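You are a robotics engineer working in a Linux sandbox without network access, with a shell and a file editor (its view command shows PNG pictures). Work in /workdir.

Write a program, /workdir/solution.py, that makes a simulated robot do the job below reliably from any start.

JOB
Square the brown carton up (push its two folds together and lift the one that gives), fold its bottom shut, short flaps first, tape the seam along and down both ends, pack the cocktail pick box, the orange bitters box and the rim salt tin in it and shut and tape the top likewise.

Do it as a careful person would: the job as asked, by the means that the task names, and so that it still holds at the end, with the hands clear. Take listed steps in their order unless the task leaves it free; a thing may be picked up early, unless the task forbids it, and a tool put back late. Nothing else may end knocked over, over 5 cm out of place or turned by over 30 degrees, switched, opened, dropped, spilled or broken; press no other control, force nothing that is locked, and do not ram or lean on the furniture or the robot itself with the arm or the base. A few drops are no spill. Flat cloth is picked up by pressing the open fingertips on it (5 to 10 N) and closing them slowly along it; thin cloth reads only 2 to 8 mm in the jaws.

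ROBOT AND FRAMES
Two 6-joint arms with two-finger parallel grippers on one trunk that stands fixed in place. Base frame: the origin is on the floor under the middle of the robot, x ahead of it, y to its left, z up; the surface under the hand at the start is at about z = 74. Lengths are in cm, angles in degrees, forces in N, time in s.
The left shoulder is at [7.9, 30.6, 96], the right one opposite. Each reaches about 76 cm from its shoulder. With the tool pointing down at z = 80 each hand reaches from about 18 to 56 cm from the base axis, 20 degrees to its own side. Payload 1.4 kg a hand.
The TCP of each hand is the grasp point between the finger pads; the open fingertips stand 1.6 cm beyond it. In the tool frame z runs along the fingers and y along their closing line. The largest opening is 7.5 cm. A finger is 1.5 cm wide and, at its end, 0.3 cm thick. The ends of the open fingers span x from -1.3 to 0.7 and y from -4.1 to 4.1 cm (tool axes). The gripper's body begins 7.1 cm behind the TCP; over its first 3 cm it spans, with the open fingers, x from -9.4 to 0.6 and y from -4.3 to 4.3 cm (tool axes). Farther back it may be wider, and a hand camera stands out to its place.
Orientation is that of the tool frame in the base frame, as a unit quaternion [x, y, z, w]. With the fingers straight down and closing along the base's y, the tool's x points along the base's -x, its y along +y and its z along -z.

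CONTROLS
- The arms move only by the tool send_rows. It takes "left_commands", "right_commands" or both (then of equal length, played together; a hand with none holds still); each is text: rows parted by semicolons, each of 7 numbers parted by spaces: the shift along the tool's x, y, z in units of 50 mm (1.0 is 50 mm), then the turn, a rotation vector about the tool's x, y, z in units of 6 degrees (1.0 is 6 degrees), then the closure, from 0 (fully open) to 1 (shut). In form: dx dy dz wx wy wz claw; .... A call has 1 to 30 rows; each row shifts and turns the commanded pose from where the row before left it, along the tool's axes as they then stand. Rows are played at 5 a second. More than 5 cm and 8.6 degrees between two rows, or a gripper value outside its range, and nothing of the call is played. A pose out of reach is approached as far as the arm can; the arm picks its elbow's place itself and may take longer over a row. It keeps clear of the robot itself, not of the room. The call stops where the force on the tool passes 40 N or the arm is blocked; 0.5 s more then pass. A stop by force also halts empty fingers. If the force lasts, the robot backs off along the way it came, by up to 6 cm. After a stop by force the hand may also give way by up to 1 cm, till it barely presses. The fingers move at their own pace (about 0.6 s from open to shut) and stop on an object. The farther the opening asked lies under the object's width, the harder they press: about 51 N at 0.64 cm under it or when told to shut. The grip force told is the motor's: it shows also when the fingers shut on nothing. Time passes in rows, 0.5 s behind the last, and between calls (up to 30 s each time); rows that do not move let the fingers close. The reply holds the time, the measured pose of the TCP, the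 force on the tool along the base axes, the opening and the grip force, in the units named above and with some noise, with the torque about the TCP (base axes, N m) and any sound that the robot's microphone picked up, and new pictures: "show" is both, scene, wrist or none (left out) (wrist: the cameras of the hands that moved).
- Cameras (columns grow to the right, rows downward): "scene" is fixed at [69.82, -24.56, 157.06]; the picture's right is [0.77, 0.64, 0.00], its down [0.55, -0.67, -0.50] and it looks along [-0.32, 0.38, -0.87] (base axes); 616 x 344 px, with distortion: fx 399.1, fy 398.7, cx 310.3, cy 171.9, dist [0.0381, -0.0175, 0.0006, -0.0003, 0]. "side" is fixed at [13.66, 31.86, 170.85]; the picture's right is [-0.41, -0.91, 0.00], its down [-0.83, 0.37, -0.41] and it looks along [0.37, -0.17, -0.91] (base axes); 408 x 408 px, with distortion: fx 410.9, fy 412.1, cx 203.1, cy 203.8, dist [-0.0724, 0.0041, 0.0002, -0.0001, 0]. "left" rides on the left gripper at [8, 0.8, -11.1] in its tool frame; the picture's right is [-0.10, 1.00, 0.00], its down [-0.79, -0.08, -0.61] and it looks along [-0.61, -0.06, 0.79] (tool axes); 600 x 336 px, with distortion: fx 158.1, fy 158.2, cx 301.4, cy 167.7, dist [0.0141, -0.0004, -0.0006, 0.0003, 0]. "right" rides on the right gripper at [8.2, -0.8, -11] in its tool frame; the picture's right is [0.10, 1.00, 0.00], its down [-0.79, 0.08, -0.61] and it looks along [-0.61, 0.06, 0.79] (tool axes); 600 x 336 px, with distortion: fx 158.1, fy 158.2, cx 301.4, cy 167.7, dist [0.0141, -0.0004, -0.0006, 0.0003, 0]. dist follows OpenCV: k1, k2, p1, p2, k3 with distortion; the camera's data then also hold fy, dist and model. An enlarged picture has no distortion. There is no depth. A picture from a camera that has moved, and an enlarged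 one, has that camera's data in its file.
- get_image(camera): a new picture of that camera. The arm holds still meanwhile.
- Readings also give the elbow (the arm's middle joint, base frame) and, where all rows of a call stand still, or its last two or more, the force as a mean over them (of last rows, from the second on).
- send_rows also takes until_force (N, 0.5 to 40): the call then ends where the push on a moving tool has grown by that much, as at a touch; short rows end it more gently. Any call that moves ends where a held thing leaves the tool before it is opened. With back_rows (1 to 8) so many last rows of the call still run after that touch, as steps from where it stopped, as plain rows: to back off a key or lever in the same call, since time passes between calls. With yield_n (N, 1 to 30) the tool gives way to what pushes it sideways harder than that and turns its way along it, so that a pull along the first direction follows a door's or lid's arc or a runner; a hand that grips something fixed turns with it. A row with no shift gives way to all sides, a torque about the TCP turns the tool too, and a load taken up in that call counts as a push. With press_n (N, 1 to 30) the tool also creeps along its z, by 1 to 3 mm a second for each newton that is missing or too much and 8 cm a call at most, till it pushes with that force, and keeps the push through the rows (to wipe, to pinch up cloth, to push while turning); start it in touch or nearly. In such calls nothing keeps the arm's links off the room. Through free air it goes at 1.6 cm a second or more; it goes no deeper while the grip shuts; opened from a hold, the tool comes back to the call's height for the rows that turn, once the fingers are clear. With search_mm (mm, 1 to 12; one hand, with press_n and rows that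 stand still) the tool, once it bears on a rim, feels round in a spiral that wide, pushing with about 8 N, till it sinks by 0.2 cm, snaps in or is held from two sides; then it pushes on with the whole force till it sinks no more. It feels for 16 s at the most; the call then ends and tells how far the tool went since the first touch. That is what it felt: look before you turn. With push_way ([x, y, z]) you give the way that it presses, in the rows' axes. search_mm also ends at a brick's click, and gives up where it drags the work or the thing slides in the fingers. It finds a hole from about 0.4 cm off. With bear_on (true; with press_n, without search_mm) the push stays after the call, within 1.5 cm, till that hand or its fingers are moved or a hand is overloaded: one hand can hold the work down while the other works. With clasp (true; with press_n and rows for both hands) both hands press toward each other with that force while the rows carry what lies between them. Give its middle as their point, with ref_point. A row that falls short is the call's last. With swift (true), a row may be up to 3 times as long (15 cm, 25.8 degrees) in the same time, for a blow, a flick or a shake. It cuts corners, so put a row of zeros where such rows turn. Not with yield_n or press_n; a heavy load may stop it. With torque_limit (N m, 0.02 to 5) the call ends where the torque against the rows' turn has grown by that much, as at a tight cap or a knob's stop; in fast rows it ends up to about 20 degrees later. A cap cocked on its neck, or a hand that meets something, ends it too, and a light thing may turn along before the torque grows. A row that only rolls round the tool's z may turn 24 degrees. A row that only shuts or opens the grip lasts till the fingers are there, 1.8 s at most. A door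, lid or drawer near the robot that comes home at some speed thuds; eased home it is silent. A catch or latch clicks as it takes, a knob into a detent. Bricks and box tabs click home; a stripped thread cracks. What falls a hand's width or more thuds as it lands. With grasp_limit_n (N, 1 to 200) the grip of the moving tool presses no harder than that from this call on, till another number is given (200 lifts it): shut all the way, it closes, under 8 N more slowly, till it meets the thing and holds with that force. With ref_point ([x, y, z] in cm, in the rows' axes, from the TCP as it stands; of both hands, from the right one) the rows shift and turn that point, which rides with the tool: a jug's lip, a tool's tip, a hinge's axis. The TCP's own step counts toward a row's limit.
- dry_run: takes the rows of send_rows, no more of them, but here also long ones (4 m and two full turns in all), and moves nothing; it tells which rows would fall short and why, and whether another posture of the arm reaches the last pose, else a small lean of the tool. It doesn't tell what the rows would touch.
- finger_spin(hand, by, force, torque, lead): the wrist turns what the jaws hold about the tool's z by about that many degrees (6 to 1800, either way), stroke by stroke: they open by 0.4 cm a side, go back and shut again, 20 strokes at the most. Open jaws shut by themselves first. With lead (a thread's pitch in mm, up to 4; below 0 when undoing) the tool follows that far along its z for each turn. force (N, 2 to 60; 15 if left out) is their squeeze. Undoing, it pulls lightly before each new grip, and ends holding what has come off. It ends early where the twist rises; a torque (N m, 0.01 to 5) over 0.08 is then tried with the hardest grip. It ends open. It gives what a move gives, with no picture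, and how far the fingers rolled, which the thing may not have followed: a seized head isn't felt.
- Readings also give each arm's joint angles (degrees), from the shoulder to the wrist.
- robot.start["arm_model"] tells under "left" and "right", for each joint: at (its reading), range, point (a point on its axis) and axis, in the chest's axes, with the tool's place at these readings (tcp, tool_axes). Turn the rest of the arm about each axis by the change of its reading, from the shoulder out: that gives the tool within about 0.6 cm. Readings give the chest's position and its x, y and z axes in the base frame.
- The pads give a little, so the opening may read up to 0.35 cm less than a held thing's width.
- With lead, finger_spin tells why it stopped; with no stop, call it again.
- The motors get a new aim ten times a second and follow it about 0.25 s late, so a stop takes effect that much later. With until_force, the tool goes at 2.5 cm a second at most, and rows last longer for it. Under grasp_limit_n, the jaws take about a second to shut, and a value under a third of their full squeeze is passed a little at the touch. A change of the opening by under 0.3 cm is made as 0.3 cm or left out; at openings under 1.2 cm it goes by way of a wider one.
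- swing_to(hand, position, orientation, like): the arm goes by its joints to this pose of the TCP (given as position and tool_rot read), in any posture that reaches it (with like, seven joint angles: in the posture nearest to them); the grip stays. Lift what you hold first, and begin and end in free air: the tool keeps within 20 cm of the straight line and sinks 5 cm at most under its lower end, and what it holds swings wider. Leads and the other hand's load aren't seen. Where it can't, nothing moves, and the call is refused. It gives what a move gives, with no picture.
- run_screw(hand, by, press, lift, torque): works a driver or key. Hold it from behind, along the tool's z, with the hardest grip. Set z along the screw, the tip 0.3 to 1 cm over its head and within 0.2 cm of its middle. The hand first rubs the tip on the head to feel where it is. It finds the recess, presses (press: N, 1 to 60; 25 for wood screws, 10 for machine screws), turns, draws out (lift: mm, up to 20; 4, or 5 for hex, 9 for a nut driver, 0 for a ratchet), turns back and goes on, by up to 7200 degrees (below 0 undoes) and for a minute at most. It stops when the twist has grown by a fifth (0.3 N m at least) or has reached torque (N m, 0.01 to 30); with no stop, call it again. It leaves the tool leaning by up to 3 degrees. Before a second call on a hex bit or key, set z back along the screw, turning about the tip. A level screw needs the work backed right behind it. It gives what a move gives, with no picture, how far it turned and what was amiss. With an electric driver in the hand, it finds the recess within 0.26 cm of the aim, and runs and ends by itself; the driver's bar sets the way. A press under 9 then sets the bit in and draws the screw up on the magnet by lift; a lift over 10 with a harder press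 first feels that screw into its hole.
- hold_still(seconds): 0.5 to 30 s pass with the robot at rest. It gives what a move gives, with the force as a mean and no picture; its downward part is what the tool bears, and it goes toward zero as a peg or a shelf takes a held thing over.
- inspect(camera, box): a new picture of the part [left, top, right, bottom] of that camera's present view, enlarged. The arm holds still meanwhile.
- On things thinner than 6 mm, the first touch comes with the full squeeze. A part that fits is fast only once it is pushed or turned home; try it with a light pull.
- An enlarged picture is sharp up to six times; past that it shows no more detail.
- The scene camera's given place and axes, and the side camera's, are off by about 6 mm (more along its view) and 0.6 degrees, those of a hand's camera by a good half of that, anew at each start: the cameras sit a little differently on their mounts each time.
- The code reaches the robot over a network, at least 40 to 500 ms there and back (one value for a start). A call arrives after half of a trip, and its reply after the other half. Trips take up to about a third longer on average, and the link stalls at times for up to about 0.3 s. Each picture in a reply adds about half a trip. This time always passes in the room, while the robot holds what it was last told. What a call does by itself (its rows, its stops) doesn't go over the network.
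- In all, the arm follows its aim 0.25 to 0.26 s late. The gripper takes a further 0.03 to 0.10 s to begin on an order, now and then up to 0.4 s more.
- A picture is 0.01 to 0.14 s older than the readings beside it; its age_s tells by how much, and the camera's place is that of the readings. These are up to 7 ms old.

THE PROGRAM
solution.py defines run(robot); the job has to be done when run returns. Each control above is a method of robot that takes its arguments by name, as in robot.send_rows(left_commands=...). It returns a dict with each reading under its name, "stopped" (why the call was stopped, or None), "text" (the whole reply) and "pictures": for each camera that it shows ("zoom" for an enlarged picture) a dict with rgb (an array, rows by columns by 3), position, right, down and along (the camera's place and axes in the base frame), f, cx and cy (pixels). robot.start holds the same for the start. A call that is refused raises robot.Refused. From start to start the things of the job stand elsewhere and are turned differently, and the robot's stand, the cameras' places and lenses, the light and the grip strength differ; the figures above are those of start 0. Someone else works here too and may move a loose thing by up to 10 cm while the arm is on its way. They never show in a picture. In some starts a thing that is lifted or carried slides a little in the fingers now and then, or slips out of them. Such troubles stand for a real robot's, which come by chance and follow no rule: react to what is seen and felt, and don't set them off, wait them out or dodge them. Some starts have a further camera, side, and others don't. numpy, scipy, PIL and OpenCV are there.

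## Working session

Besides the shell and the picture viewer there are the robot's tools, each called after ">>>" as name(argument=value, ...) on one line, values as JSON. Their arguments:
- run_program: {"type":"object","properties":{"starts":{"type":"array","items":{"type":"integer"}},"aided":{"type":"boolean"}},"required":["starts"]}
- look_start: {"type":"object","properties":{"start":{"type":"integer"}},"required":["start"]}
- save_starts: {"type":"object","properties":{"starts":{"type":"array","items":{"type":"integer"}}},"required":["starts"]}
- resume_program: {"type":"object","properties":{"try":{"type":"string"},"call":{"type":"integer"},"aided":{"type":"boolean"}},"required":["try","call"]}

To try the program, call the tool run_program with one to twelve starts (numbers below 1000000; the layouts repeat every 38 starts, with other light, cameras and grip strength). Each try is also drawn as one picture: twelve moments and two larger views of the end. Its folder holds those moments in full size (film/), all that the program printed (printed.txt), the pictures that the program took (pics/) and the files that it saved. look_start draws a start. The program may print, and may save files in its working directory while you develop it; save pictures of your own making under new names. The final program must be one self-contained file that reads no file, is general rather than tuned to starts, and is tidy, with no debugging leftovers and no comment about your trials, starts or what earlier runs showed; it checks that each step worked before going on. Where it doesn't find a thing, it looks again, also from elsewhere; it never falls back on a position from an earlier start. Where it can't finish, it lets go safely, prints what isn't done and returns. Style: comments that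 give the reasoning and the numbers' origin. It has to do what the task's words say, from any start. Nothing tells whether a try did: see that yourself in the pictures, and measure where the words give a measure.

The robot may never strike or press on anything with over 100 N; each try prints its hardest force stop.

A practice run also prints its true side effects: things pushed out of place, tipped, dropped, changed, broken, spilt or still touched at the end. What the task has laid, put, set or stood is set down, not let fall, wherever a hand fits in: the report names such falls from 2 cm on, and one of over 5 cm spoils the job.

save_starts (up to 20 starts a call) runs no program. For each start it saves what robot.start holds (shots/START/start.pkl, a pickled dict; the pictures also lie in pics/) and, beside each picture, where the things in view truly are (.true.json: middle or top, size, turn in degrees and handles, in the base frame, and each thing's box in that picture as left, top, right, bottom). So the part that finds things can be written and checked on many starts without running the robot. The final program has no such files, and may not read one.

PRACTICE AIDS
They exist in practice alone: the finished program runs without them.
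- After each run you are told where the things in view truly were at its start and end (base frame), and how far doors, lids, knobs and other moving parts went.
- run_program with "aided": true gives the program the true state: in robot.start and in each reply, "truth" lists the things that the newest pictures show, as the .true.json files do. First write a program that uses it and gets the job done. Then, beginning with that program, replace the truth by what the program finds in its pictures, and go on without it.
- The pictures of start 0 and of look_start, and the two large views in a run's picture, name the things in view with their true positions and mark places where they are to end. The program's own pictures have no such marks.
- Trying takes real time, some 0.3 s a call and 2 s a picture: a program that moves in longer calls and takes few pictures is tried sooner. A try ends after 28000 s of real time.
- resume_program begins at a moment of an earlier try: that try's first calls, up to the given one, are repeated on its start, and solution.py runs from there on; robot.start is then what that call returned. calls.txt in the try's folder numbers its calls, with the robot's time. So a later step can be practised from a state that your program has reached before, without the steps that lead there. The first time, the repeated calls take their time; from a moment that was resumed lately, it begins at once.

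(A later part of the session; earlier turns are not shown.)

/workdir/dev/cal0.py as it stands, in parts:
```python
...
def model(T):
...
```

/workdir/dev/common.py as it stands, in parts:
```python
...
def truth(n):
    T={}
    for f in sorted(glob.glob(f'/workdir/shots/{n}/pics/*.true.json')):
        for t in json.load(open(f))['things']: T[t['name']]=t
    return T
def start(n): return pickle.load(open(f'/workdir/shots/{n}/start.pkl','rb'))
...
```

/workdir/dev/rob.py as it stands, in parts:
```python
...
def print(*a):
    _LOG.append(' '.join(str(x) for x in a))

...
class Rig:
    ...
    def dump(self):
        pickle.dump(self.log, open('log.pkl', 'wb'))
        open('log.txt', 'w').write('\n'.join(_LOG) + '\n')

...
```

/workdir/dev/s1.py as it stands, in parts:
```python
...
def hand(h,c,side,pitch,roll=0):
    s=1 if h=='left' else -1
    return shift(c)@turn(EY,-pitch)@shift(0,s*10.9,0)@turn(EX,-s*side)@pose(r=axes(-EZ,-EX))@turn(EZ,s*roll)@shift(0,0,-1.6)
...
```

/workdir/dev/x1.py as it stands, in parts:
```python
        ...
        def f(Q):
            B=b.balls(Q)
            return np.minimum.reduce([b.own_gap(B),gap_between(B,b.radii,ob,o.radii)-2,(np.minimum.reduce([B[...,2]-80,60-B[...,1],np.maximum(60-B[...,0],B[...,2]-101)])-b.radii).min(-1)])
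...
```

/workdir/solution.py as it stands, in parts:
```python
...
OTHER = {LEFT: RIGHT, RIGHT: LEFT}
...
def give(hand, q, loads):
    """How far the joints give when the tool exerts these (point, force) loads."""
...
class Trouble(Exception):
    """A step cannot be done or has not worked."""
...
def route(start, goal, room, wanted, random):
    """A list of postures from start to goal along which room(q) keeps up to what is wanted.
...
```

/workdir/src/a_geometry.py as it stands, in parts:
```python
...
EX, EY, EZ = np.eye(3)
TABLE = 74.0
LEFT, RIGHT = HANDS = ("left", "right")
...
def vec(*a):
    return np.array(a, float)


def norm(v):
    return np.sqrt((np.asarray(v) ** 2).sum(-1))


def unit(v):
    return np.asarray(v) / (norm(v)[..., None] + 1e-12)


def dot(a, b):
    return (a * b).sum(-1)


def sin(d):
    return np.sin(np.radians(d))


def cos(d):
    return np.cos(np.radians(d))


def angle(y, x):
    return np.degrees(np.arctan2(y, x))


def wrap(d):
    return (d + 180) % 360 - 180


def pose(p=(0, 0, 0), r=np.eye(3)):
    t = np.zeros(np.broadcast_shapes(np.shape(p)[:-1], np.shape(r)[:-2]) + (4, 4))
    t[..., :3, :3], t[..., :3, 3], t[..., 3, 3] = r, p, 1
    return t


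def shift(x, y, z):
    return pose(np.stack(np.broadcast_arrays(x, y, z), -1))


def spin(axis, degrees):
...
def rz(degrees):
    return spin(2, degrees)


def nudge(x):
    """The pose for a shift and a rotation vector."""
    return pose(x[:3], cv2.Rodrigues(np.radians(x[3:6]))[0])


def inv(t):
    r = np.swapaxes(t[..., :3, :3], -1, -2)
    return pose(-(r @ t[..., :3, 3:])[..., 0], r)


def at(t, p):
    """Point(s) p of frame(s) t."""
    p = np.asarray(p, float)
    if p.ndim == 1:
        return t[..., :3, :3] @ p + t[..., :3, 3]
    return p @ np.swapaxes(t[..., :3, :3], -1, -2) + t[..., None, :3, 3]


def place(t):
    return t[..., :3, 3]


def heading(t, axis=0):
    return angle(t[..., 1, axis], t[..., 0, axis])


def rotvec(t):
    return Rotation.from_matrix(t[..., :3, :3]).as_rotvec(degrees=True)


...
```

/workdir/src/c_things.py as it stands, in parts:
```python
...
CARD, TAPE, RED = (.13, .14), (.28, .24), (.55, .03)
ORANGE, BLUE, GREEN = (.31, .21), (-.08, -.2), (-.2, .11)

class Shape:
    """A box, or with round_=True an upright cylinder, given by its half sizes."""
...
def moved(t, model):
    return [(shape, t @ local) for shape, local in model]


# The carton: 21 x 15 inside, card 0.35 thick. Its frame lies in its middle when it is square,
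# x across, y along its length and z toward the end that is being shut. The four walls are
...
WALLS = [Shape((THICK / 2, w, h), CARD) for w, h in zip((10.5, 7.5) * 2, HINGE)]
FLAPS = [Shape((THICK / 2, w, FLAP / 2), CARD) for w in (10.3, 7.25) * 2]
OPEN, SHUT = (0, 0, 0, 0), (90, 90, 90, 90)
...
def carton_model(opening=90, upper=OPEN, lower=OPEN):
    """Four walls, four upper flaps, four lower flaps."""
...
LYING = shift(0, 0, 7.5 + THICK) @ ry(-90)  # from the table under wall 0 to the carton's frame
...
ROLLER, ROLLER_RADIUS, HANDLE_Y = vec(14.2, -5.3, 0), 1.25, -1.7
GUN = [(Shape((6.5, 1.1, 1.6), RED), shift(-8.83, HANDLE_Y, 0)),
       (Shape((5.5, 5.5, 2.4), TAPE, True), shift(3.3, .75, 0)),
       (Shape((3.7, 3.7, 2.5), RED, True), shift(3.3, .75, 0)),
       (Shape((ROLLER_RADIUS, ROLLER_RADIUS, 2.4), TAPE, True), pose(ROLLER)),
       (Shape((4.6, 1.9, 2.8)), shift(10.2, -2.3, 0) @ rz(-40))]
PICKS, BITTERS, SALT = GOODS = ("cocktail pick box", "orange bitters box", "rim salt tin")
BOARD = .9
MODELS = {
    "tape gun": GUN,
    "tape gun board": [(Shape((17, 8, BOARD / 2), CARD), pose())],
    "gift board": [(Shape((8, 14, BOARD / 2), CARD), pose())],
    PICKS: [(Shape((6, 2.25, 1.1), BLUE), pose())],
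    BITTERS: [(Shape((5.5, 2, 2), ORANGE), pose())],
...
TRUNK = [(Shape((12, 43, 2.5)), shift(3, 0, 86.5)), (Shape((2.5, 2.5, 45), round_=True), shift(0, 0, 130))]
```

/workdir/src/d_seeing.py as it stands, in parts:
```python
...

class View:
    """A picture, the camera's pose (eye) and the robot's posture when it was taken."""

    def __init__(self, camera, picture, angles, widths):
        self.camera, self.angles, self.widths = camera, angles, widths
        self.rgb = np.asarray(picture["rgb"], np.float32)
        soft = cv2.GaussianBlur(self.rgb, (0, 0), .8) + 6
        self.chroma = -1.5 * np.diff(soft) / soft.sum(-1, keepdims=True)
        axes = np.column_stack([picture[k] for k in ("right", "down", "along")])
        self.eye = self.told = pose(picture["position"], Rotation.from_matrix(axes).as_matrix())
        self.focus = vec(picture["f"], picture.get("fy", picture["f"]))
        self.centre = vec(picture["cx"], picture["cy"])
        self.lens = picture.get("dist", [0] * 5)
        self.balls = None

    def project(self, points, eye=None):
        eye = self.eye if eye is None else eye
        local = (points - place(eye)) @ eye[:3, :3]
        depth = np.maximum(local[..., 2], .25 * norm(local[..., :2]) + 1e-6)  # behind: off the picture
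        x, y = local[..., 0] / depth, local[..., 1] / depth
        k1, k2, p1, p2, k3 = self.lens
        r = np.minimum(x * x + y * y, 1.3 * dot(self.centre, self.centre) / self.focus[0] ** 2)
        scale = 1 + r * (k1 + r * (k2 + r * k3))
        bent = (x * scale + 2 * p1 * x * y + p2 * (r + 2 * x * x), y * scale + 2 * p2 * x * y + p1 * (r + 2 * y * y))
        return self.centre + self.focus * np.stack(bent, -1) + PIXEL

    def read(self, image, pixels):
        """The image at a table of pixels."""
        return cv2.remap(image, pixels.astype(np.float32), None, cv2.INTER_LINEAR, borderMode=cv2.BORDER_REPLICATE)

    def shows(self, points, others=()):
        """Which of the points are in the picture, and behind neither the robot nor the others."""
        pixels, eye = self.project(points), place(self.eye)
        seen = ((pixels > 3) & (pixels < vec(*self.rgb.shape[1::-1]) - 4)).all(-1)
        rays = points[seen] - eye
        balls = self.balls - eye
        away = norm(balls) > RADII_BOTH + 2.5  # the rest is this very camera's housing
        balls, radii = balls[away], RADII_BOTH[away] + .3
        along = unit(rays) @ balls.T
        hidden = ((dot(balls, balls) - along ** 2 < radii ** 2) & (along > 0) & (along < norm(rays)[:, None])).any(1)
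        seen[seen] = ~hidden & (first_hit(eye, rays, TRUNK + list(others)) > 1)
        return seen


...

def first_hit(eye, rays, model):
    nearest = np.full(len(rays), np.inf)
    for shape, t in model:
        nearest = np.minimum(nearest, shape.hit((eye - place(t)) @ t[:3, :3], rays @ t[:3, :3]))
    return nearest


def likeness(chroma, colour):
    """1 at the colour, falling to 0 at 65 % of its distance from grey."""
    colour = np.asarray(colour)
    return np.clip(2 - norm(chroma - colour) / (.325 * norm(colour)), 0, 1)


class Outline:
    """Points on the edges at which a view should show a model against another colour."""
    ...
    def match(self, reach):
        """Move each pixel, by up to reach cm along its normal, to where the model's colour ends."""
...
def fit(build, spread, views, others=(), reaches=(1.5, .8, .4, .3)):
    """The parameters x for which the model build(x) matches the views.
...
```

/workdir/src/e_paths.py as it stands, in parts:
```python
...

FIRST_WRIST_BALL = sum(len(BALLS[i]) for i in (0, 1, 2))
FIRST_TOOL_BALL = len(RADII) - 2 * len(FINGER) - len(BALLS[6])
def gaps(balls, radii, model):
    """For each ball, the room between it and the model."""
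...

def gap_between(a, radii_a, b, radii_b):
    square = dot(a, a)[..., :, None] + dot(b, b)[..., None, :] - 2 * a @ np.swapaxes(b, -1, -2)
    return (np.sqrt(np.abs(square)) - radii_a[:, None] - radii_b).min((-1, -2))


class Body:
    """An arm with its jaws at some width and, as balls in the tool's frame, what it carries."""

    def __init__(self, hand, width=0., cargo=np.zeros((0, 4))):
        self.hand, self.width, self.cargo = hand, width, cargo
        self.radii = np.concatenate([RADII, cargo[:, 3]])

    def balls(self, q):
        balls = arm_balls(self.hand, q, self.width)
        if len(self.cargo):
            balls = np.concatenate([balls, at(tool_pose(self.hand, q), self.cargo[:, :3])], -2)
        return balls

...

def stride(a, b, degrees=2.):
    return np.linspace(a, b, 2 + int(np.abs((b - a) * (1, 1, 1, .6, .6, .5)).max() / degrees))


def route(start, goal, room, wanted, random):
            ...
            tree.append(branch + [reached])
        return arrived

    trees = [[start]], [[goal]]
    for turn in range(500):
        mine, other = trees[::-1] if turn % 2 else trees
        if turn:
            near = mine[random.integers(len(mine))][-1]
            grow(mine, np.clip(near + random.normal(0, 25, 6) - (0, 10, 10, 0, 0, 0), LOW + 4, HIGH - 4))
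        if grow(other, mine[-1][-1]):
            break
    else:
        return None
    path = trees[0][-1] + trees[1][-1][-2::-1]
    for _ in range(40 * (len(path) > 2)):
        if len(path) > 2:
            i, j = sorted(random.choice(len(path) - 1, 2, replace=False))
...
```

View /workdir/view/p.png

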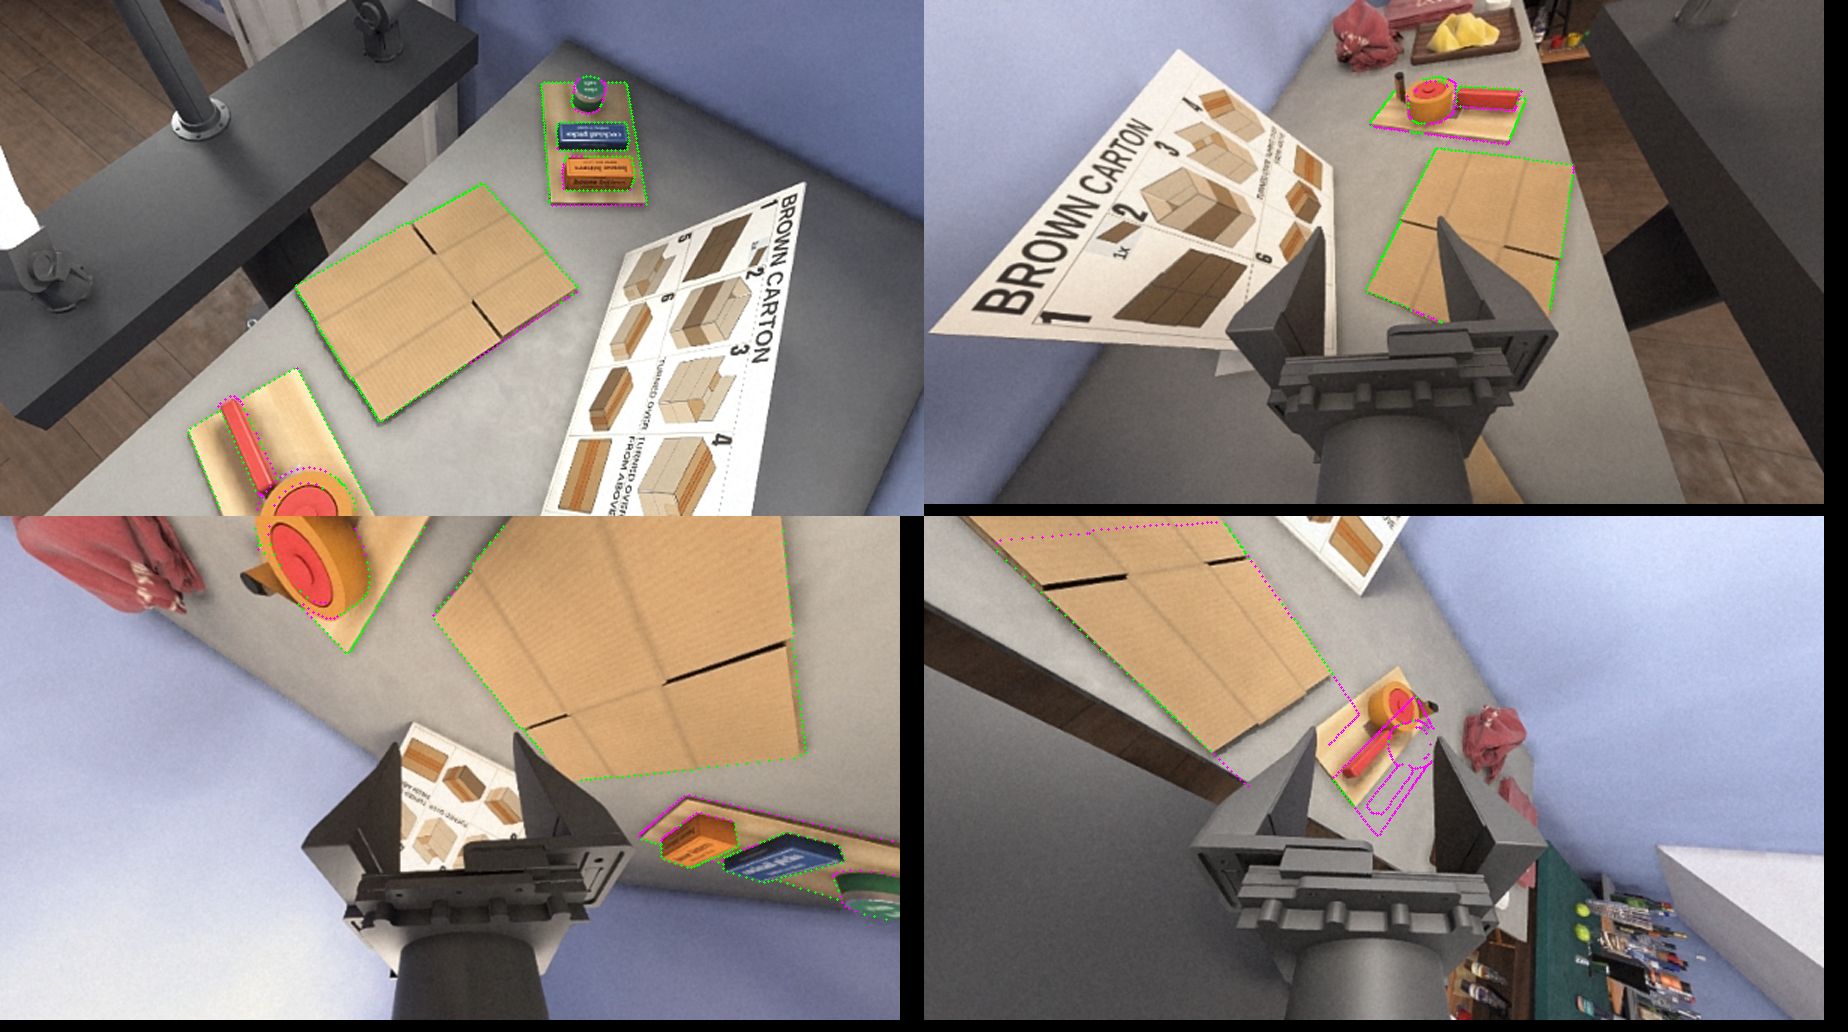

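```bash
cd /workdir; cp -r src /workdir/dev/src_old; cat > src/b_arms.py <<'E'


# ---------------------------------------------------------------- the arms
# Link lengths and ranges are those of robot.start["arm_model"]. The joints are: azimuth,
# shoulder, elbow, wrist pitch, wrist swing and roll. A posture q holds their true angles.

MOUNT = {LEFT: vec(6, 30, 96), RIGHT: vec(6, -30, 96)}
LOW = vec(-148, -88, 25, -88, -88, -118)
HIGH = vec(148, 118, 175, 88, 88, 118)
LINKS = [(shift(0, 0, 0), 2, 1), (shift(2, 0, 0), 1, 1), (shift(0, 0, 26.4), 1, 1),
         (shift(-6, 0, 24.5), 1, 1), (shift(0, 0, 7.4), 0, -1), (shift(0, 0, 0), 2, 1)]
TOOL = shift(4.4, 0, 16.63)
TIP, WIDE = vec(0, 0, 1.6), 7.5
WEIGHTS = [(1, (0, 0, 13), 12.7), (2, (-6, 0, 12), 9.8), (3, (-3, 0, 5), 7.8), (5, (0, 0, 6), 8.8)]
SOFTNESS = np.degrees(1 / vec(260, 260, 260, 12, 12, 10))  # degrees that a motor gives per N m

# What the motors' readings leave out, as usual value and spread: the joints' zeros, their
# flex per N m, the play in the azimuth, the arm's seat on the trunk and the camera's on the hand.
FAULTS, FAULT_SPREADS = np.array(
    [(0, 1), (0, 1), (0, 1), (0, 3), (0, 2), (0, 5)]
    + [(.03, .001), (.035, .03), (.02, .03), (.45, .25), (.9, .3), (.5, .001)]
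    + [(.17, .1)]
    + [(.7, .8), (0, .5), (-.5, .4), (-.3, .6), (-1.4, .6), (0, .001)]
    + [(0, .3)] * 3 + [(0, .35)] * 3).T


class Arm:
    """The kinematics of one arm with its faults; without them, as the robot believes it to be."""

    def __init__(self, hand, faults=0 * FAULTS):
        self.hand, self.faults = hand, faults
        self.zeros, self.flex, play, seat, camera = np.split(faults, (6, 12, 13, 19))
        self.play = play * np.eye(6)[0]
        self.base, self.camera_seat = pose(MOUNT[hand]) @ nudge(seat), nudge(camera)

    def links(self, q):
        """The frames of the six links and the tool."""
        t, frames = self.base, []
        for i, (step, axis, sign) in enumerate(LINKS):
            t = t @ step @ spin(axis, sign * q[..., i])
            frames.append(t)
        return frames + [t @ TOOL]

    def tool(self, q):
        return self.links(q)[-1]

    def joints(self, t):
        """Closed-form inverse of tool. Beyond reach, the elbow leaves its range."""
        t = inv(self.base) @ t
        x, z, wrist = t[..., :3, 0], t[..., :3, 2], at(t, -place(TOOL))
        azimuth = angle(wrist[..., 1], wrist[..., 0])
        out = np.stack([cos(azimuth), sin(azimuth), 0 * azimuth], -1)
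        pitch = wrap(angle(dot(z, out), z[..., 2]) - 130) + 130
        swing = np.degrees(np.arcsin(np.clip(dot(z, np.cross(EZ, out)), -1, 1)))
        unrolled = cos(pitch)[..., None] * out - sin(pitch)[..., None] * EZ
        roll = angle(dot(np.cross(unrolled, x), z), dot(unrolled, x))
        r, h = dot(wrist, out) - 2 - 7.4 * sin(pitch), wrist[..., 2] - 7.4 * cos(pitch)
        upper, fore = 26.4, np.hypot(6, 24.5)
        c = (r * r + h * h - upper ** 2 - fore ** 2) / (2 * upper * fore)
        bend = np.degrees(np.arccos(np.clip(c, -1, 1)))
        shoulder = angle(r, h) - angle(fore * sin(bend), upper + fore * cos(bend))
        elbow = bend + angle(6, 24.5)
        return np.stack([azimuth, shoulder, elbow - 200 * np.maximum(c - 1, 0),
                         pitch - shoulder - elbow, swing, roll], -1)

    def leeway(self, q):
        """Degrees to the nearest end of a joint's range."""
        return np.minimum(q - self.zeros - LOW, HIGH + self.zeros - q).min(-1)

    def torques(self, q, loads):
        """The joints' torques for exerting these (link, point on it, force) loads."""
        frames, torque = self.links(q), 0 * q
        axes = np.stack([sign * f[..., :3, axis] for f, (_, axis, sign) in zip(frames, LINKS)], -2)
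        pivots = np.stack([place(f) for f in frames[:6]], -2)
        for link, point, force in loads:
            lever = at(frames[link], point)[..., None, :] - pivots
            torque = torque + dot(axes, np.cross(lever, force[..., None, :])) / 100 * (np.arange(6) <= link)
        return torque

    def misreading(self, q, way=0):
        """True angles less read ones, for an empty hand whose joints last turned that way."""
        weights = [(link, point, weight * EZ) for link, point, weight in WEIGHTS]
        return self.zeros - self.flex * self.torques(q, weights) - self.play * way


def beads(a, b, count):
    return list(np.linspace(a, b, count))


# The arm as balls (x, y, z, radius) in the frames of its links, measured from pictures.
BALLS = {
    0: [(1, 0, -1, 4.8)],
    1: beads((0, 0, 6, 3.4), (0, 0, 21, 3.4), 5) + [(0, 0, 26.4, 4.8)],
    2: [(-4.5, 0, 3, 4.6)] + beads((-6, 0, 8, 3.3), (-6, 0, 20, 3.3), 4) + [(-6, 0, 24.5, 4.5)],
    3: [(-3.5, 0, 3.5, 3.6), (-6.8, 0, 7.4, 3.7)],
    5: [(0, 0, 0, 3.6), (0, 0, 4, 3.6)],
    6: [(x, y, -8.4, 1.9) for x in (-7.8, -4.4, -1) for y in (-2.9, 0, 2.9)]
       + beads((1.5, 0, -11.5, 1), (5.5, 0, -11.5, 1), 3) + [(8.6, 0, -11.8, 1.9)],
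}
# One finger, from its tip to its heel; y counts from its inner face.
FINGER = np.array([(0, .15, 1.2, .45), (-.3, .3, .2, .6), (-.3, .5, -1.2, .85), (-1.7, .5, -1, .8),
                   (-.5, .9, -3, 1.1), (-3.4, 1, -2.6, 1.2), (-.9, 1.4, -5.3, 1.5),
                   (-4.4, 1.4, -4.6, 1.6), (-6.4, 1.2, -3.9, 1.3), (-8.4, 1.2, -4.5, 1.3)])
RADII = np.array([b[3] for group in BALLS.values() for b in group] + 2 * list(FINGER[:, 3]))
LINK_OF = np.array([link for link, group in BALLS.items() for _ in group] + 2 * len(FINGER) * [7])


class Body:
    """An arm with its jaws at some width and, as balls in the tool's frame, what it carries."""

    def __init__(self, arm, width=0., cargo=np.zeros((0, 4))):
        self.arm, self.radii = arm, np.concatenate([RADII, cargo[:, 3]])
        self.link = np.concatenate([LINK_OF, np.full(len(cargo), 8)])
        finger = FINGER[:, :3] + (0, width / 2, 0)
        self.in_hand = np.concatenate([finger, finger * (1, -1, 1), cargo[:, :3]])

    def balls(self, q):
        frames = self.arm.links(q)
        parts = [at(frames[i], np.array(group)[:, :3]) for i, group in BALLS.items()]
        return np.concatenate(parts + [at(frames[6], self.in_hand)], -2)
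E
cd dev; cat > t1.py <<'E'
import pickle,numpy as np
from common import *
r=start(0);print(r['text'][:1500]);print(r['arm_model']['left'])
log=pickle.load(open('/workdir/runs/025_start21/log.pkl','rb'));print({k:v for k,v in log[-8]['r'].items() if k not in('truth','text')})
for t in log[-8]['r']['truth']:
    if t['name'] in('brown carton','brown carton left wall','brown carton front bottom flap','red tape gun','rim salt tin'):print(t)
E
python3 t1.py | cut -c1-1800
```

```text
time: 0.0
left_position: [32.34, 39.34, 95.28]
left_tool_rot: [0.004, 1.0, 0.003, 0.002]
left_ft_force: [-0.5, -0.5, -0.4]
left_wrist_torque: [0.0, -0.01, 0.01]
left_width: 7.49
left_gripper_force: 0.0
left_joint angles: [-16.7, 10.6, 0.0, 99.1, 69.9, 90.3, -17.1]
left_elbow: [12.6, 32.0, 121.99]
right_position: [27.25, 1.28, 95.39]
right_tool_rot: [0.0, 1.0, 0.004, -0.001]
right_ft_force: [-0.3, 0.1, -1.6]
right_wrist_torque: [0.0, -0.03, -0.01]
right_width: 7.49
right_gripper_force: 0.0
right_joint angles: [50.5, 29.7, 0.0, 72.9, 77.0, 89.6, 50.5]
right_elbow: [15.61, -18.4, 118.88]
chest position: [-0.01, 0.0, 96.01]
chest axes: [[1.0, -0.0004, 0.0], [0.0004, 1.0, 0.0], [0.0, 0.0, 1.0]]
{'at': [-16.74, 10.57, 0.0, 99.12, 69.9, 90.27, -17.15], 'range': [[-148.0, 173.0], [-88.0, 118.0], [0.0, 0.0], [2.0, 175.0], [-88.0, 88.0], [2.0, 178.0], [-118.0, 118.0]], 'point': [[6.0, 30.0, -4.09], [7.92, 30.57, 0.0], [7.92, 30.57, 0.0], [12.55, 31.97, 25.95], [36.58, 39.19, 23.35], [40.41, 40.35, 15.97], [36.65, 39.24, 12.42]], 'axis': [[0.0, 0.0, -1.0], [-0.288, 0.9576, 0.0], [0.0, 0.0, 0.0], [-0.288, 0.9576, 0.0], [-0.288, 0.9576, 0.0], [0.9576, 0.288, 0.0071], [-0.0055, -0.0066, 1.0]], 'slides': [False, False, False, False, False, False, False], 'tcp': [32.32, 39.35, -0.71], 'tool_axes': [[-1.0, 0.0072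, -0.0054], [0.0071, 1.0, 0.0066], [0.0055, 0.0066, -1.0]]}
{'stopped': None, 'time': 222.8, 'left_position': [34.07, 10.33, 96.67], 'left_tool_rot': [0.538, 0.747, -0.227, 0.318], 'left_ft_force': [0.2, 0.4, 1.1], 'left_mean force': [0.23, -0.1, 1.38], 'left_wrist_torque': [0.05, 0.02, 0.01], 'left_width': 7.46, 'left_gripper_force': 0.1, 'left_joint angles': [24.0, -7.4, 0.0, 122.0, 30.4, 58.1, -37.1], 'left_elbow': [4.7, 30.62, 122.22], 'right_position': [30.26, -25.11, 95.05], 'right_tool_rot': [0.001, 1.0, 0.005, 0.002], 'right_ft_force': [0.9, -0.1, 1.7], 'right_mean force': [1.85, 0.14, 0.45], 'right_wrist_torque': [-0.01, 0.0, 0.01], 'right_width': 7.49, 'right_gripper_force': 0.1, 'right_joint angles': [9.3, 4.2, 0.0, 106.9, 68.6, 89.5, 9.5], 'right_elbow': [9.89, -29.4, 122.31], "left joints allow a turn about the tool's z of": [80.0, -160.0], 'chest position': [-0.0, 0.0, 96.02], 'chest axes': [[1.0, 0.0, 0.0], [0.0, 1.0, 0.0], [0.0, 0.0, 1.0]]}
{'name': 'brown carton', 'centre': [27.1, 1.3, 86.6], 'size': [21.0, 10.1, 0.4], 'yaw': -67.0, 'tilt': 90, 'foot_top_z': [81.6, 91.7]}
{'name': 'rim salt tin', 'centre': [34.7, 38.4, 76.8], 'size': [5.5, 5.5, 3.8], 'yaw': -80.0, 'tilt': 0, 'foot_top_z': [74.9, 78.7]}
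{'name': 'brown carton front bottom flap', 'centre': [29.7, 2.4, 94.3], 'handles': [[30.3, 6.4, 96.3]], 'moves': 'turns', 'axis': [-0.4, 0.92, 0.0], 'pivot': [27.1, 1.3, 91.7], 'now': 47.3, 'shut_open': [90.0, 0.0]}
{'name': 'brown carton left wall', 'centre': [30.0, 14.0, 86.6], 'moves': 'turns', 'axis': [0.0, 0.0, 1.0], 'pivot': [37.0, 16.7, 86.6], 'now': 88.6, 'shut_open': [90.0, 0.0]}
{'name': 'red tape gun', 'centre': [37.3, -29.1, 77.8], 'size': [30.7, 12.5, 5.8], 'yaw': -1.0, 'tilt': 0, 'foot_top_z': [74.9, 80.7], 'handles': [[27.9, -30.6, 77.8]]}
```

```bash
cd /workdir; python3 - <<'E'
s=open('src/d_seeing.py').read()
a=s.index('class View:');b=s.index('def first_hit')
s=s[:a]+'''class View:
    """A picture, the camera's pose as told and as found (eye), and how the robot stood."""

    def __init__(self, camera, picture, stance):
        self.camera, self.stance = camera, stance
        self.rgb = np.asarray(picture["rgb"], np.float32)
        soft = cv2.GaussianBlur(self.rgb, (0, 0), .8) + 6
        self.chroma = -1.5 * np.diff(soft) / soft.sum(-1, keepdims=True)
        axes = np.column_stack([picture[k] for k in ("right", "down", "along")])
        self.eye = self.told = pose(picture["position"], Rotation.from_matrix(axes).as_matrix())
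        self.focus = vec(picture["f"], picture.get("fy", picture["f"]))
        self.centre = vec(picture["cx"], picture["cy"]) - .5  # counted from the first pixel's middle
        self.lens = picture.get("dist", [0] * 5)
        self.balls = self.radii = None

    def settle(self, arms, seats):
        """Place the camera and the robot's balls by a calibration."""
        if self.camera in HANDS:
            self.eye = hand_eye(arms[self.camera], *self.stance[self.camera][:2], self.told)
        else:
            self.eye = self.told @ nudge(seats[self.camera])
        balls = np.concatenate([Body(arms[hand], width).balls(read + arms[hand].misreading(read, way))
                                for hand, (read, way, width) in self.stance.items()])
        radii = np.tile(RADII, 2)
        away = norm(balls - place(self.eye)) > radii + 2.5  # the rest is this very camera's housing
        self.balls, self.radii = balls[away], radii[away] + .3
        return self

    def project(self, points, eye=None):
        eye = self.eye if eye is None else eye
        local = (points - place(eye)) @ eye[:3, :3]
        depth = np.maximum(local[..., 2], .25 * norm(local[..., :2]) + 1e-6)  # behind: off the picture
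        x, y = local[..., 0] / depth, local[..., 1] / depth
        k1, k2, p1, p2, k3 = self.lens
        r = np.minimum(x * x + y * y, 1.3 * dot(self.centre, self.centre) / self.focus[0] ** 2)
        scale = 1 + r * (k1 + r * (k2 + r * k3)) + 2 * (p1 * y + p2 * x)
        return self.centre + self.focus * np.stack([x * scale + p2 * r, y * scale + p1 * r], -1)

    def read(self, image, pixels):
        """The image at a table of pixels."""
        return cv2.remap(image, pixels.astype(np.float32), None, cv2.INTER_LINEAR, borderMode=cv2.BORDER_REPLICATE)

    def shows(self, points, others=()):
        """Which of the points are in the picture, and behind neither the robot nor the others."""
        pixels, eye = self.project(points), place(self.eye)
        seen = ((pixels > 3) & (pixels < vec(*self.rgb.shape[1::-1]) - 4)).all(-1)
        rays, balls = points[seen] - eye, self.balls - eye
        along = (unit(rays) @ balls.T).astype(np.float32)
        hidden = ((along > np.sqrt(dot(balls, balls) - self.radii ** 2)) & (along < norm(rays)[:, None])).any(1)
        seen[seen] = ~hidden & (first_hit(eye, rays, TRUNK + list(others)) > 1)
        return seen


def hand_eye(arm, read, way, told):
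    """Where a hand's camera truly is when the motors read so and it is told to be there."""
    return arm.tool(read + arm.misreading(read, way)) @ inv(Arm(arm.hand).tool(read)) @ told @ arm.camera_seat


'''+s[b:]
s+='''

def ground(middle, radius, height):
    """A square table of points, 1 cm apart, at one height."""
    steps = np.arange(-radius, radius + 1.)
    return np.stack(np.broadcast_arrays(middle[0] + steps[:, None], middle[1] + steps, height), -1)


def chart(views, points, colour, others=()):
    """How much of the colour the views show at the points, on average; a little where none sees."""
    total, count = .1, .3
    for view in views:
        seen = view.shows(points, others)
        total, count = total + seen * likeness(view.read(view.chroma, view.project(points)), colour), count + seen
    return total / count


def guesses(model, views, middle, radius, turns, others=(), count=4):
    """Poses around the middle at which level slices through a model have its colours, and the rim has not."""
    size = int(max(norm(at(t, shape.points)[:, :2]).max() for shape, t in model if shape.colour)) + 4
    slices = {(shape.colour, round(at(t, shape.points)[:, 2].max() / 2)): at(t, shape.points)[:, 2].max()
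              for shape, t in model if shape.colour}
    scores = 0
    for (colour, _), height in slices.items():
        found = chart(views, ground(middle, radius + size, middle[2] + height), colour, others)
        alike = [part for part in model if part[0].colour == colour]
        layer = []
        for turn in turns:
            distance = gaps(ground((0, 0), size, height), moved(rz(turn), alike))
            inside, rim = distance < .5, (distance > 1.2) & (distance < 3.2)
            stencil = inside / inside.sum() - rim / rim.sum()
            layer.append(cv2.filter2D(found, -1, stencil * np.sqrt(inside.sum()))[size:-size, size:-size])
        scores = scores + np.array(layer)
    poses = []
    for _ in range(count):
        k, i, j = np.unravel_index(scores.argmax(), scores.shape)
        poses.append(pose(middle + vec(i - radius, j - radius, 0)) @ rz(turns[k]))
        scores[np.abs(wrap(np.array(turns) - turns[k])) < 25, max(i - 3, 0):i + 4, max(j - 3, 0):j + 4] = -np.inf
    return poses


def slid(t, x):
    """The pose t, shifted by x[:2] and turned by x[2] on the table."""
    return pose(place(t) + (x[0], x[1], 0), rz(x[2])[:3, :3] @ t[:3, :3])


def find(model, views, middle, radius, turns, others=()):
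    """The best pose for a thing that lies somewhere around the middle, and the share of its outline that agrees."""
    results = []
    for guess in guesses(model, views, middle, radius, turns, others):
        x, share, count = fit(lambda x: moved(slid(guess, x), model), (2, 2, 10), views, others)
        results.append((count / (count / max(share, .01) + 15), slid(guess, x)))
        if results[-1][0] > .7:
            break
    return max(results, key=lambda result: result[0])[::-1]
'''
open('src/d_seeing.py','w').write(s)
s=open('src/c_things.py').read()
s=s.replace('''# The carton: 21 x 15''','''def gaps(points, model, horizon=11):
    """How far each point is from the model; beyond the horizon that does not matter."""
    flat = points.reshape(-1, 3)
    nearest = np.full(len(flat), 99.)
    for shape, t in model:
        local = (flat - place(t)) @ t[:3, :3]
        within = np.abs(local) < shape.half + horizon
        close = np.flatnonzero(within[:, 0] & within[:, 1] & within[:, 2])
        nearest[close] = np.minimum(nearest[close], shape.distance(local[close]))
    return nearest.reshape(points.shape[:-1])


# The carton: 21 x 15''')
s=s.replace('ORANGE, BLUE, GREEN = (.31, .21), (-.08, -.2), (-.2, .11)','ORANGE, BLUE, GREEN, PAINT = (.31, .21), (-.08, -.2), (-.2, .11), (-.03, -.11)')
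s=s.replace('for w in (10.3, 7.25) * 2','for w in (10.25, 7.2) * 2').replace('Shape((6.5, 1.1, 1.6), RED)','Shape((6.5, 1.1, 1.5), RED)')
s=s.replace('''PICKS, BITTERS, SALT = GOODS''','''CARTON, TAPE_GUN, GUN_BOARD, GIFT_BOARD, LEAFLET = "carton", "tape gun", "tape gun board", "gift board", "leaflet"
PICKS, BITTERS, SALT = GOODS''').replace('''    "tape gun": GUN,
    "tape gun board": [''','''    TAPE_GUN: GUN,
    GUN_BOARD: [''').replace('''    "gift board": [''','''    GIFT_BOARD: [''')
s+='''TABLE_TOP = [(Shape((150, 150, 10)), shift(0, 0, TABLE - 10))]
'''
open('src/c_things.py','w').write(s)
s=open('src/e_paths.py').read()
a=s.index('FIRST_WRIST_BALL =');b=s.index('def stride')
s=s[:a]+'''def gap_between(a, radii_a, b, radii_b):
    square = dot(a, a)[..., :, None] + dot(b, b)[..., None, :] - 2 * a @ np.swapaxes(b, -1, -2)
    return (np.sqrt(np.abs(square)) - radii_a[:, None] - radii_b).min((-1, -2))


def own_gap(body, balls):
    """The room between an arm's far end and the trunk, its own upper arm and its forearm."""
    def part(first, last):
        mine = (body.link >= first) & (body.link <= last)
        return balls[..., mine, :], body.radii[mine]

    far, radii = part(2, 8)
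    return np.minimum.reduce([(gaps(far, TRUNK) - radii).min(-1), gap_between(*part(0, 1), *part(3, 8)),
                              gap_between(*part(2, 2), *part(6, 8)) + 1.5])


'''+s[b:]
s=s.replace('LOW + 4, HIGH - 4','LOW + 9, HIGH - 9')
open('src/e_paths.py','w').write(s)
E
cat > src/f_rig.py <<'E'


# ---------------------------------------------------------------- the robot

class Blocked(Trouble):
    """A move was cut short."""


class Rig:
    """The robot, commanded by true postures and by the forces that its hands are to exert."""

    def __init__(self, robot):
        self.robot, self.reply, self.heard = robot, robot.start, ""
        self.arms = {hand: Arm(hand, FAULTS) for hand in HANDS}
        self.seats = {camera: np.zeros(6) for camera in ("scene", "side") if camera in robot.start["pictures"]}
        self.width = {hand: WIDE for hand in HANDS}
        self.way = {hand: np.zeros(6) for hand in HANDS}
        self.command, self.aim = {}, {}
        self.take_up()

    def read(self, hand):
        """The motors' angles."""
        turn = Rotation.from_quat(self.reply[hand + "_tool_rot"]).as_matrix()
        return Arm(hand).joints(pose(self.reply[hand + "_position"], turn))

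    def posture(self, hand):
        return self.read(hand) + self.arms[hand].misreading(self.read(hand), self.way[hand])

    def tool(self, hand):
        return self.arms[hand].tool(self.posture(hand))

    def opening(self, hand):
        return self.reply[hand + "_width"]

    def take_up(self, hands=HANDS):
        """After a stop, the robot's commanded pose is where the hand is."""
        for hand in hands:
            self.command[hand], self.aim[hand] = self.read(hand), self.posture(hand)

    def view(self, camera, reply=None):
        picture = (reply or self.robot.get_image(camera=camera))["pictures"][camera]
        stance = {hand: (self.read(hand), self.way[hand], self.opening(hand)) for hand in HANDS}
        return View(camera, picture, stance).settle(self.arms, self.seats)

    def move(self, paths, speed=8., loads=None, widths=None, rest=1, **options):
        """Take the hands through their postures in step, at up to speed cm/s, then rest for some rows.

        loads gives a hand's (point on the tool, force) pairs, and widths its opening; forces and
        openings may differ from posture to posture. The soft joints are led by what they will give.
        """
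        commands, openings, effort = {}, {}, 0
        for hand, q in paths.items():
            arm, q = self.arms[hand], np.array(q)
            torques = arm.torques(q, [(6, *load) for load in (loads or {}).get(hand, ())])
            motors = q - arm.misreading(q) + torques * (SOFTNESS + arm.flex)
            commands[hand] = np.vstack([self.command[hand], np.clip(motors, LOW + 1, HIGH - 1)])
            openings[hand] = np.append(self.width[hand], np.zeros(len(q)) + (widths or {}).get(hand, self.width[hand]))
            # A degree at the shoulder moves the hand by about 0.6 cm, one at the wrist by about 0.3 cm.
            swing = np.abs(np.diff(commands[hand], axis=0))
            travel = norm(np.diff(place(arm.tool(commands[hand])), axis=0))
            effort = np.maximum(effort, np.maximum(travel, norm(swing * (.6, .6, .45, .35, .35, .3))))
            self.aim[hand], self.width[hand] = q[-1], openings[hand][-1]
        counts = np.ceil(effort * 5 / speed + 1e-6).astype(int)
        times = np.concatenate([[0]] + [k + np.arange(1, n + 1) / n for k, n in enumerate(counts)] + [[len(counts)] * rest])
        rows = {}
        for hand, motors in commands.items():
            table = np.column_stack([np.interp(times, np.arange(len(motors)), c) for c in (*motors.T, openings[hand])])
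            tools = Arm(hand).tool(table[:, :6])
            steps = inv(tools[:-1]) @ tools[1:]
            rows[hand] = np.column_stack([place(steps) / 5, rotvec(steps) / 6, np.clip(1 - table[1:, 6] / WIDE, 0, 1)])
            self.command[hand] = motors[-1]
        self.play(rows, options)

    def play(self, rows, options):
        rows = halved(rows)
        for first in range(0, max(map(len, rows.values())), 30):
            text = {hand + "_commands": ";".join(" ".join(f"{v:.6f}" for v in row) for row in table[first:first + 30])
                    for hand, table in rows.items()}
            self.reply = self.robot.send_rows(**text, **options)
            self.heard += str(self.reply.get("heard", ""))
            reasons = [value for key, value in self.reply.items() if value and (key == "stopped" or "out of reach" in key)]
            if reasons:
                self.take_up(rows)
                raise Blocked(str(reasons[0]))


def halved(rows):
    """The rows, with each that is longer than the robot allows (5 cm, 8.6 degrees) cut in two."""
    long = np.any([(norm(table[:, :3]) > .98) | (norm(table[:, 3:6]) > 1.4) for table in rows.values()], 0)
    if not long.any():
        return rows
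    result = {}
    for hand, table in rows.items():
        table = np.repeat(np.where(long[:, None], table * ([.5] * 6 + [1]), table), 1 + long, 0)
        second = np.cumsum(1 + long)[long] - 1
        table[second, :3] = Rotation.from_rotvec(-6 * table[second, 3:6], degrees=True).apply(table[second, :3])
        result[hand] = table
    return halved(result)
E
cat > dev/lib.py <<'E'
import glob as _g,os,sys,time
os.environ['OMP_NUM_THREADS']='1';os.environ['OPENBLAS_NUM_THREADS']='1'
from common import truth,start,save,grid,loadpic,ortho,pickle,json,glob
for _f in sorted(_g.glob('/workdir/src/*.py')): exec(compile(open(_f).read(),_f,'exec'))
np.set_printoptions(precision=2,suppress=True,linewidth=200)
class Fake:
    def __init__(s,n): s.start=start(n)
FLAT=moved(LYING,carton_model(2))
def trueposes(T):
    P={};T=dict(T)
    if 'red tape gun' in T: T['tape gun']=T['red tape gun']
    if 'brown carton back wall' in T:
        c=T['brown carton back wall'];a=c['axis'];yaw=T['brown carton']['yaw']+90 if 'brown carton' in T else angle(-a[1],-a[0])
        P[CARTON]=shift(*c['centre'][:2],74)@rz(yaw)@shift(0,15,0)
    for k in MODELS:
        if k in T: P[k]=pose(T[k]['centre'])@rz(T[k]['yaw']+90*(k=='tape gun board'))
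    return P
def show(v,model,others=(),sc=1.5,reach=.4):
    im=cv2.resize(v.rgb.astype(np.uint8),None,fx=sc,fy=sc,interpolation=cv2.INTER_CUBIC)
    o=Outline(v,model,others);a=o.pixels.copy();o.match(reach)
    for p,q,f,s in zip(a,o.pixels,o.found,o.scale):
        ok=f and norm(p-q)/s<.2
        cv2.circle(im,tuple(np.int32((p+.5)*sc).tolist()),1,(0,255,0) if ok else (255,0,255),-1)
    return im
E
cat > dev/t2.py <<'E'
from lib import *
for n in range(0,38):
    rig=Rig(Fake(n));V=[rig.view(c,rig.reply) for c in ('scene',)];t0=time.time()
    t,share=find(FLAT,V,vec(35,0,TABLE),45,range(-80,81,8))
    P=trueposes(truth(n));d=inv(P[CARTON])@t if CARTON in P else t
    print(n,place(d)[:2].round(1),round(heading(d)),'%.2f'%share,end=' | ' if n%3<2 else '\n')
print(time.time()-t0)
E
cd dev; python3 t2.py
```

```text
0 [0.7 0. ] 0 0.72 | 1 [ 0.9 -1.4] -2 0.58 | 2 [0.3 0.1] -1 0.82
3 [-0.4 -1.8] 0 0.58 | 4 [0.2 0. ] 0 0.72 | 5 [ 0.1 -1.6] -1 0.50
6 [ 0.7 -0.4] -1 0.46 | 7 [-0.7  0.4] 0 0.84 | 8 [-0.8 -0.7] 0 0.82
9 [-0.7  0.9] 1 0.73 | 10 [ 2.3 -0.3] 0 0.53 | 11 [0.4 0.9] -1 0.84
12 [ 1.  -0.3] 0 0.53 | 13 [-0.9  1. ] -1 0.72 | 14 [0.9 0.2] -1 0.83
15 [0.7 0.6] -1 0.87 | 16 [12.8 28.8] 8 0.16 | 17 [ 0.  -1.4] 0 0.74
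18 [ 0.1 -0.5] -1 0.93 | 19 [-0.1  0.3] 1 0.69 | 20 [ 0.  -0.1] -1 0.72
21 [-1.5  0.3] 0 0.63 | 22 [-0.2  0.2] 0 0.92 | 23 [-0.  -0.8] -1 0.86
24 [-0.2  0.6] 1 0.52 | 25 [1.8 0.9] 0 0.81 | 26 [-1.   0.2] 0 0.77
27 [-1.2 -0.6] 1 0.56 | 28 [-0.9  0.8] 1 0.75 | 29 [-1.3  0.7] -1 0.64
30 [-0.3  1.2] 1 0.83 | 31 [-0.4 -1. ] 0 0.89 | 32 [-2.   0.4] 0 0.64
33 [ 0.4 -0.1] 0 0.67 | 34 [-0.1 -0.3] -1 0.66 | 35 [-0.2 -0.2] -1 0.83
36 [-0.6 -1.4] 0 0.53 | 37 [0.  0.1] 0 0.67 | 0.2788662910461426
```

```bash
cd /workdir; cat >> src/c_things.py <<'E'
FLAT = moved(LYING, carton_model(2))


def beyond(direction, distance):
    """All that lies farther than the distance in that direction, as a part of a model."""
    return Shape((50, 200, 100)), rz(direction) @ shift(distance + 50, 0, 100)
E
cat > src/g_bench.py <<'E'


# ---------------------------------------------------------------- the workbench

# Folded up over their shoulders, the arms hide nothing on the table.
PARKED = {LEFT: vec(0, -25, 55, 45, 0, 0), RIGHT: vec(-30, -25, 55, 45, 0, 0)}


class Bench:
    """What stands where, and how a hand gets from one posture to another among it."""

    def __init__(self, rig):
        self.rig, self.random = rig, np.random.default_rng(0)
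        self.poses, self.models, self.walls = {}, dict(MODELS), []
        self.held = {hand: None for hand in HANDS}

    def solids(self, *left_out):
        return [part for name, t in self.poses.items() if name not in left_out for part in moved(t, self.models[name])]

    def body(self, hand):
        return Body(self.rig.arms[hand], self.rig.opening(hand))

    def room(self, hand):
        """The function that tells how much room the arm has in a posture."""
        body, other = self.body(hand), self.body(OTHER[hand])
        there, solids = other.balls(self.rig.aim[OTHER[hand]]), self.solids() + self.walls + TABLE_TOP

        def room(q):
            balls = body.balls(q)
            return np.minimum.reduce([(gaps(balls, solids) - body.radii).min(-1), own_gap(body, balls) + 1,
                                      gap_between(balls, body.radii, there, other.radii)])
        return room

    def go(self, hand, goal, speed=22., wanted=3.):
        path = route(self.rig.aim[hand], goal, self.room(hand), wanted, self.random)
        if path is None:
            raise Trouble(f"the {hand} arm finds no free way")
        self.rig.move({hand: np.repeat(path[1:], 2, 0)}, speed)  # a row's pause at each bend


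def lookouts(bench, hand, middle, count):
    """Postures, as unlike each other as may be, in which the hand's camera looks down at the middle."""
    rig = bench.rig
    sample = rig.view(hand)
    q = bench.random.uniform(LOW + 12, HIGH - 12, (200000, 6))
    q[:, 0] = angle(*(middle - MOUNT[hand])[1::-1]) + q[:, 0] / 3
    eyes = rig.arms[hand].tool(q) @ inv(rig.tool(hand)) @ sample.eye
    x, y, z = at(inv(eyes), middle).T
    # The fingers fill the lower half of the picture.
    q = q[(np.abs(x) < .7 * z) & (np.abs(y + .4 * z) < .25 * z) & (z > 25) & (z < 45)
          & (unit(place(eyes) - middle)[:, 2] > .65)]
    q = q[bench.room(hand)(q) > 3.5]
    if len(q) < count:
        raise Trouble(f"the {hand} hand has no room to look around")
    chosen = [q[0]]
    while len(chosen) < count:
        chosen.append(q[norm((q[:, None] - chosen) / q.std(0)).min(1).argmax()])
    return chosen


def tour(bench, hand, middle, count):
    views, postures = [], lookouts(bench, hand, middle, count)
    while postures:
        bench.go(hand, postures.pop(norm(postures - bench.rig.aim[hand]).argmin()))
        views.append(bench.rig.view(hand))
    bench.go(hand, PARKED[hand])
    return views


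def survey(bench):
    rig = bench.rig
    known = [bench.body(hand).balls(rig.aim[hand]) for hand in HANDS]
    rig.move({hand: [PARKED[hand]] for hand in HANDS}, 22)
    fixed = [rig.view(camera) for camera in rig.seats]
    flat, share = find(FLAT, fixed[:1], vec(35, 0, TABLE), 45, range(-80, 81, 8))
    note('flat', flat[:2, 3], heading(flat), share)
    known = np.concatenate(known + [at(t, shape.points) for shape, t in moved(flat, FLAT)] + [[(-9, 41, 0), (-9, -41, 0)]])
    bench.walls = [beyond(a, (known @ (cos(a), sin(a), 0)).max() + 7) for a in range(0, 360, 20)]
    bench.walls += moved(shift(0, 0, 7), TABLE_TOP)
    views = fixed + [view for hand in HANDS for view in tour(bench, hand, at(flat, (0, -7.5, 0)), 12)]
    return views
E
cat > dev/hook.py <<'E'


# ================= dev hook
import pickle, base64, traceback, time as _time, sys as _sys, io as _io
np.set_printoptions(precision=1, suppress=True, linewidth=220)
_LOG = []
class Spy:
    def __init__(s, robot, n=0):
        s.r, s.n, s.start, s.Refused, s.truth, s.now, s.calls = robot, n, robot.start, robot.Refused, {}, {}, []
        s.take(robot.start)
    def take(s, r):
        s.now = {t['name']: t for t in r.get('truth', [])}; s.truth.update(s.now)
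    def __getattr__(s, k):
        f = getattr(s.r, k)
        def g(**kw):
            s.n += 1
            r = f(**kw); s.take(r)
            s.calls.append((s.n, k, {a: b for a, b in r.items() if a not in ('pictures', 'text')}))
            if r.get('heard'): note('   heard', r['heard'])
            return r
        return g
def note(*a):
    _LOG.append('%d ' % SPY.n + ' '.join('%.2f' % x if isinstance(x, float) else str(x) for x in a))
def ctruth():
    T = SPY.now
    a = lambda k: '%d' % round(T['brown carton ' + k]['now']) if 'brown carton ' + k in T else '-'
    c = T.get('brown carton', {})
    return ' '.join(str(x) for x in ['|C', *c.get('centre', []), 'y', c.get('yaw'), 't', c.get('tilt'), 'W', a('left wall'), 'b', *[a(k + ' bottom flap') for k in ('left', 'right', 'front', 'back')], 't', *[a(k + ' top flap') for k in ('left', 'right', 'front', 'back')]])
class _P(pickle.Pickler):
    def persistent_id(s, o):
        if isinstance(o, Spy): return 'SPY'
        if isinstance(o, type) and globals().get(o.__name__) is o and o.__module__ == __name__: return o.__name__
class _U(pickle.Unpickler):
    def persistent_load(s, k): return globals()[k]
def dumps(o):
    b = _io.BytesIO(); _P(b).dump(o); return b.getvalue()
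def loads(b): return _U(_io.BytesIO(b)).load()
def checkpoint(bench, name):
    note('== checkpoint', name); open(f'cp_{name}_{SPY.n}.pkl', 'wb').write(dumps(bench))
def zoom(bench, cam, P, half):
    v = bench.rig.view(cam); u, w = v.project(np.array(P, float)); r = half * v.focus[0] / norm(P - place(v.eye)); H, W = v.rgb.shape[:2]
    SPY.inspect(camera=cam, box=[int(max(u - r, 0)), int(max(w - r, 0)), int(min(u + r, W)), int(min(w + r, H))])
def run(robot):
    global SPY
    SPY = Spy(robot, CALL)
    try:
        if STATE:
            bench = loads(base64.b64decode(STATE))
        else:
            bench = Bench(Rig(SPY))
        main(bench)
    except Exception:
        note(''.join(traceback.format_exc().splitlines(True)[-7:]))
    finally:
        open('log.txt', 'w').write('\n'.join(_LOG) + '\n'); pickle.dump((SPY.calls, SPY.truth), open('calls.pkl', 'wb'))
E
cat > dev/B <<'E'
#!/usr/bin/env python3
"""B exp.py [run checkpoint]: src + hook + exp -> solution.py"""
import sys,glob,base64
s=''.join(open(f).read() for f in sorted(glob.glob('/workdir/src/*.py')))+open('/workdir/dev/hook.py').read()
state,call=None,0
if len(sys.argv)>2:
    f=sorted(glob.glob(f'/workdir/runs/{sys.argv[2]}*/cp_{sys.argv[3]}_*.pkl'))[-1];state=base64.b64encode(open(f,'rb').read());call=int(f[:-4].split('_')[-1]);print(f)
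s+=f'STATE={state!r}\nCALL={call}\nFROM={(sys.argv[3] if state else None)!r}\n'+open('/workdir/dev/'+sys.argv[1]).read()
compile(s,'s','exec');open('/workdir/solution.py','w').write(s)
E
chmod +x dev/B; cat > dev/y1.py <<'E'
def main(bench):
    rig=bench.rig; track=[]; old=Rig.move
    def move(s,paths,*a,**k):
        before={h:s.command[h] for h in paths}; old(s,paths,*a,**k)
        for h in paths: track.append((h,before[h],np.array(paths[h]),s.command[h],s.read(h)))
    Rig.move=move
    try: V=survey(bench)
    finally: pickle.dump(track,open('track.pkl','wb'))
    for v in V: v.rgb=v.rgb.astype(np.uint8)
    open('views.pkl','wb').write(dumps(V))
E
dev/B y1.py
```

```text
(no output)
```

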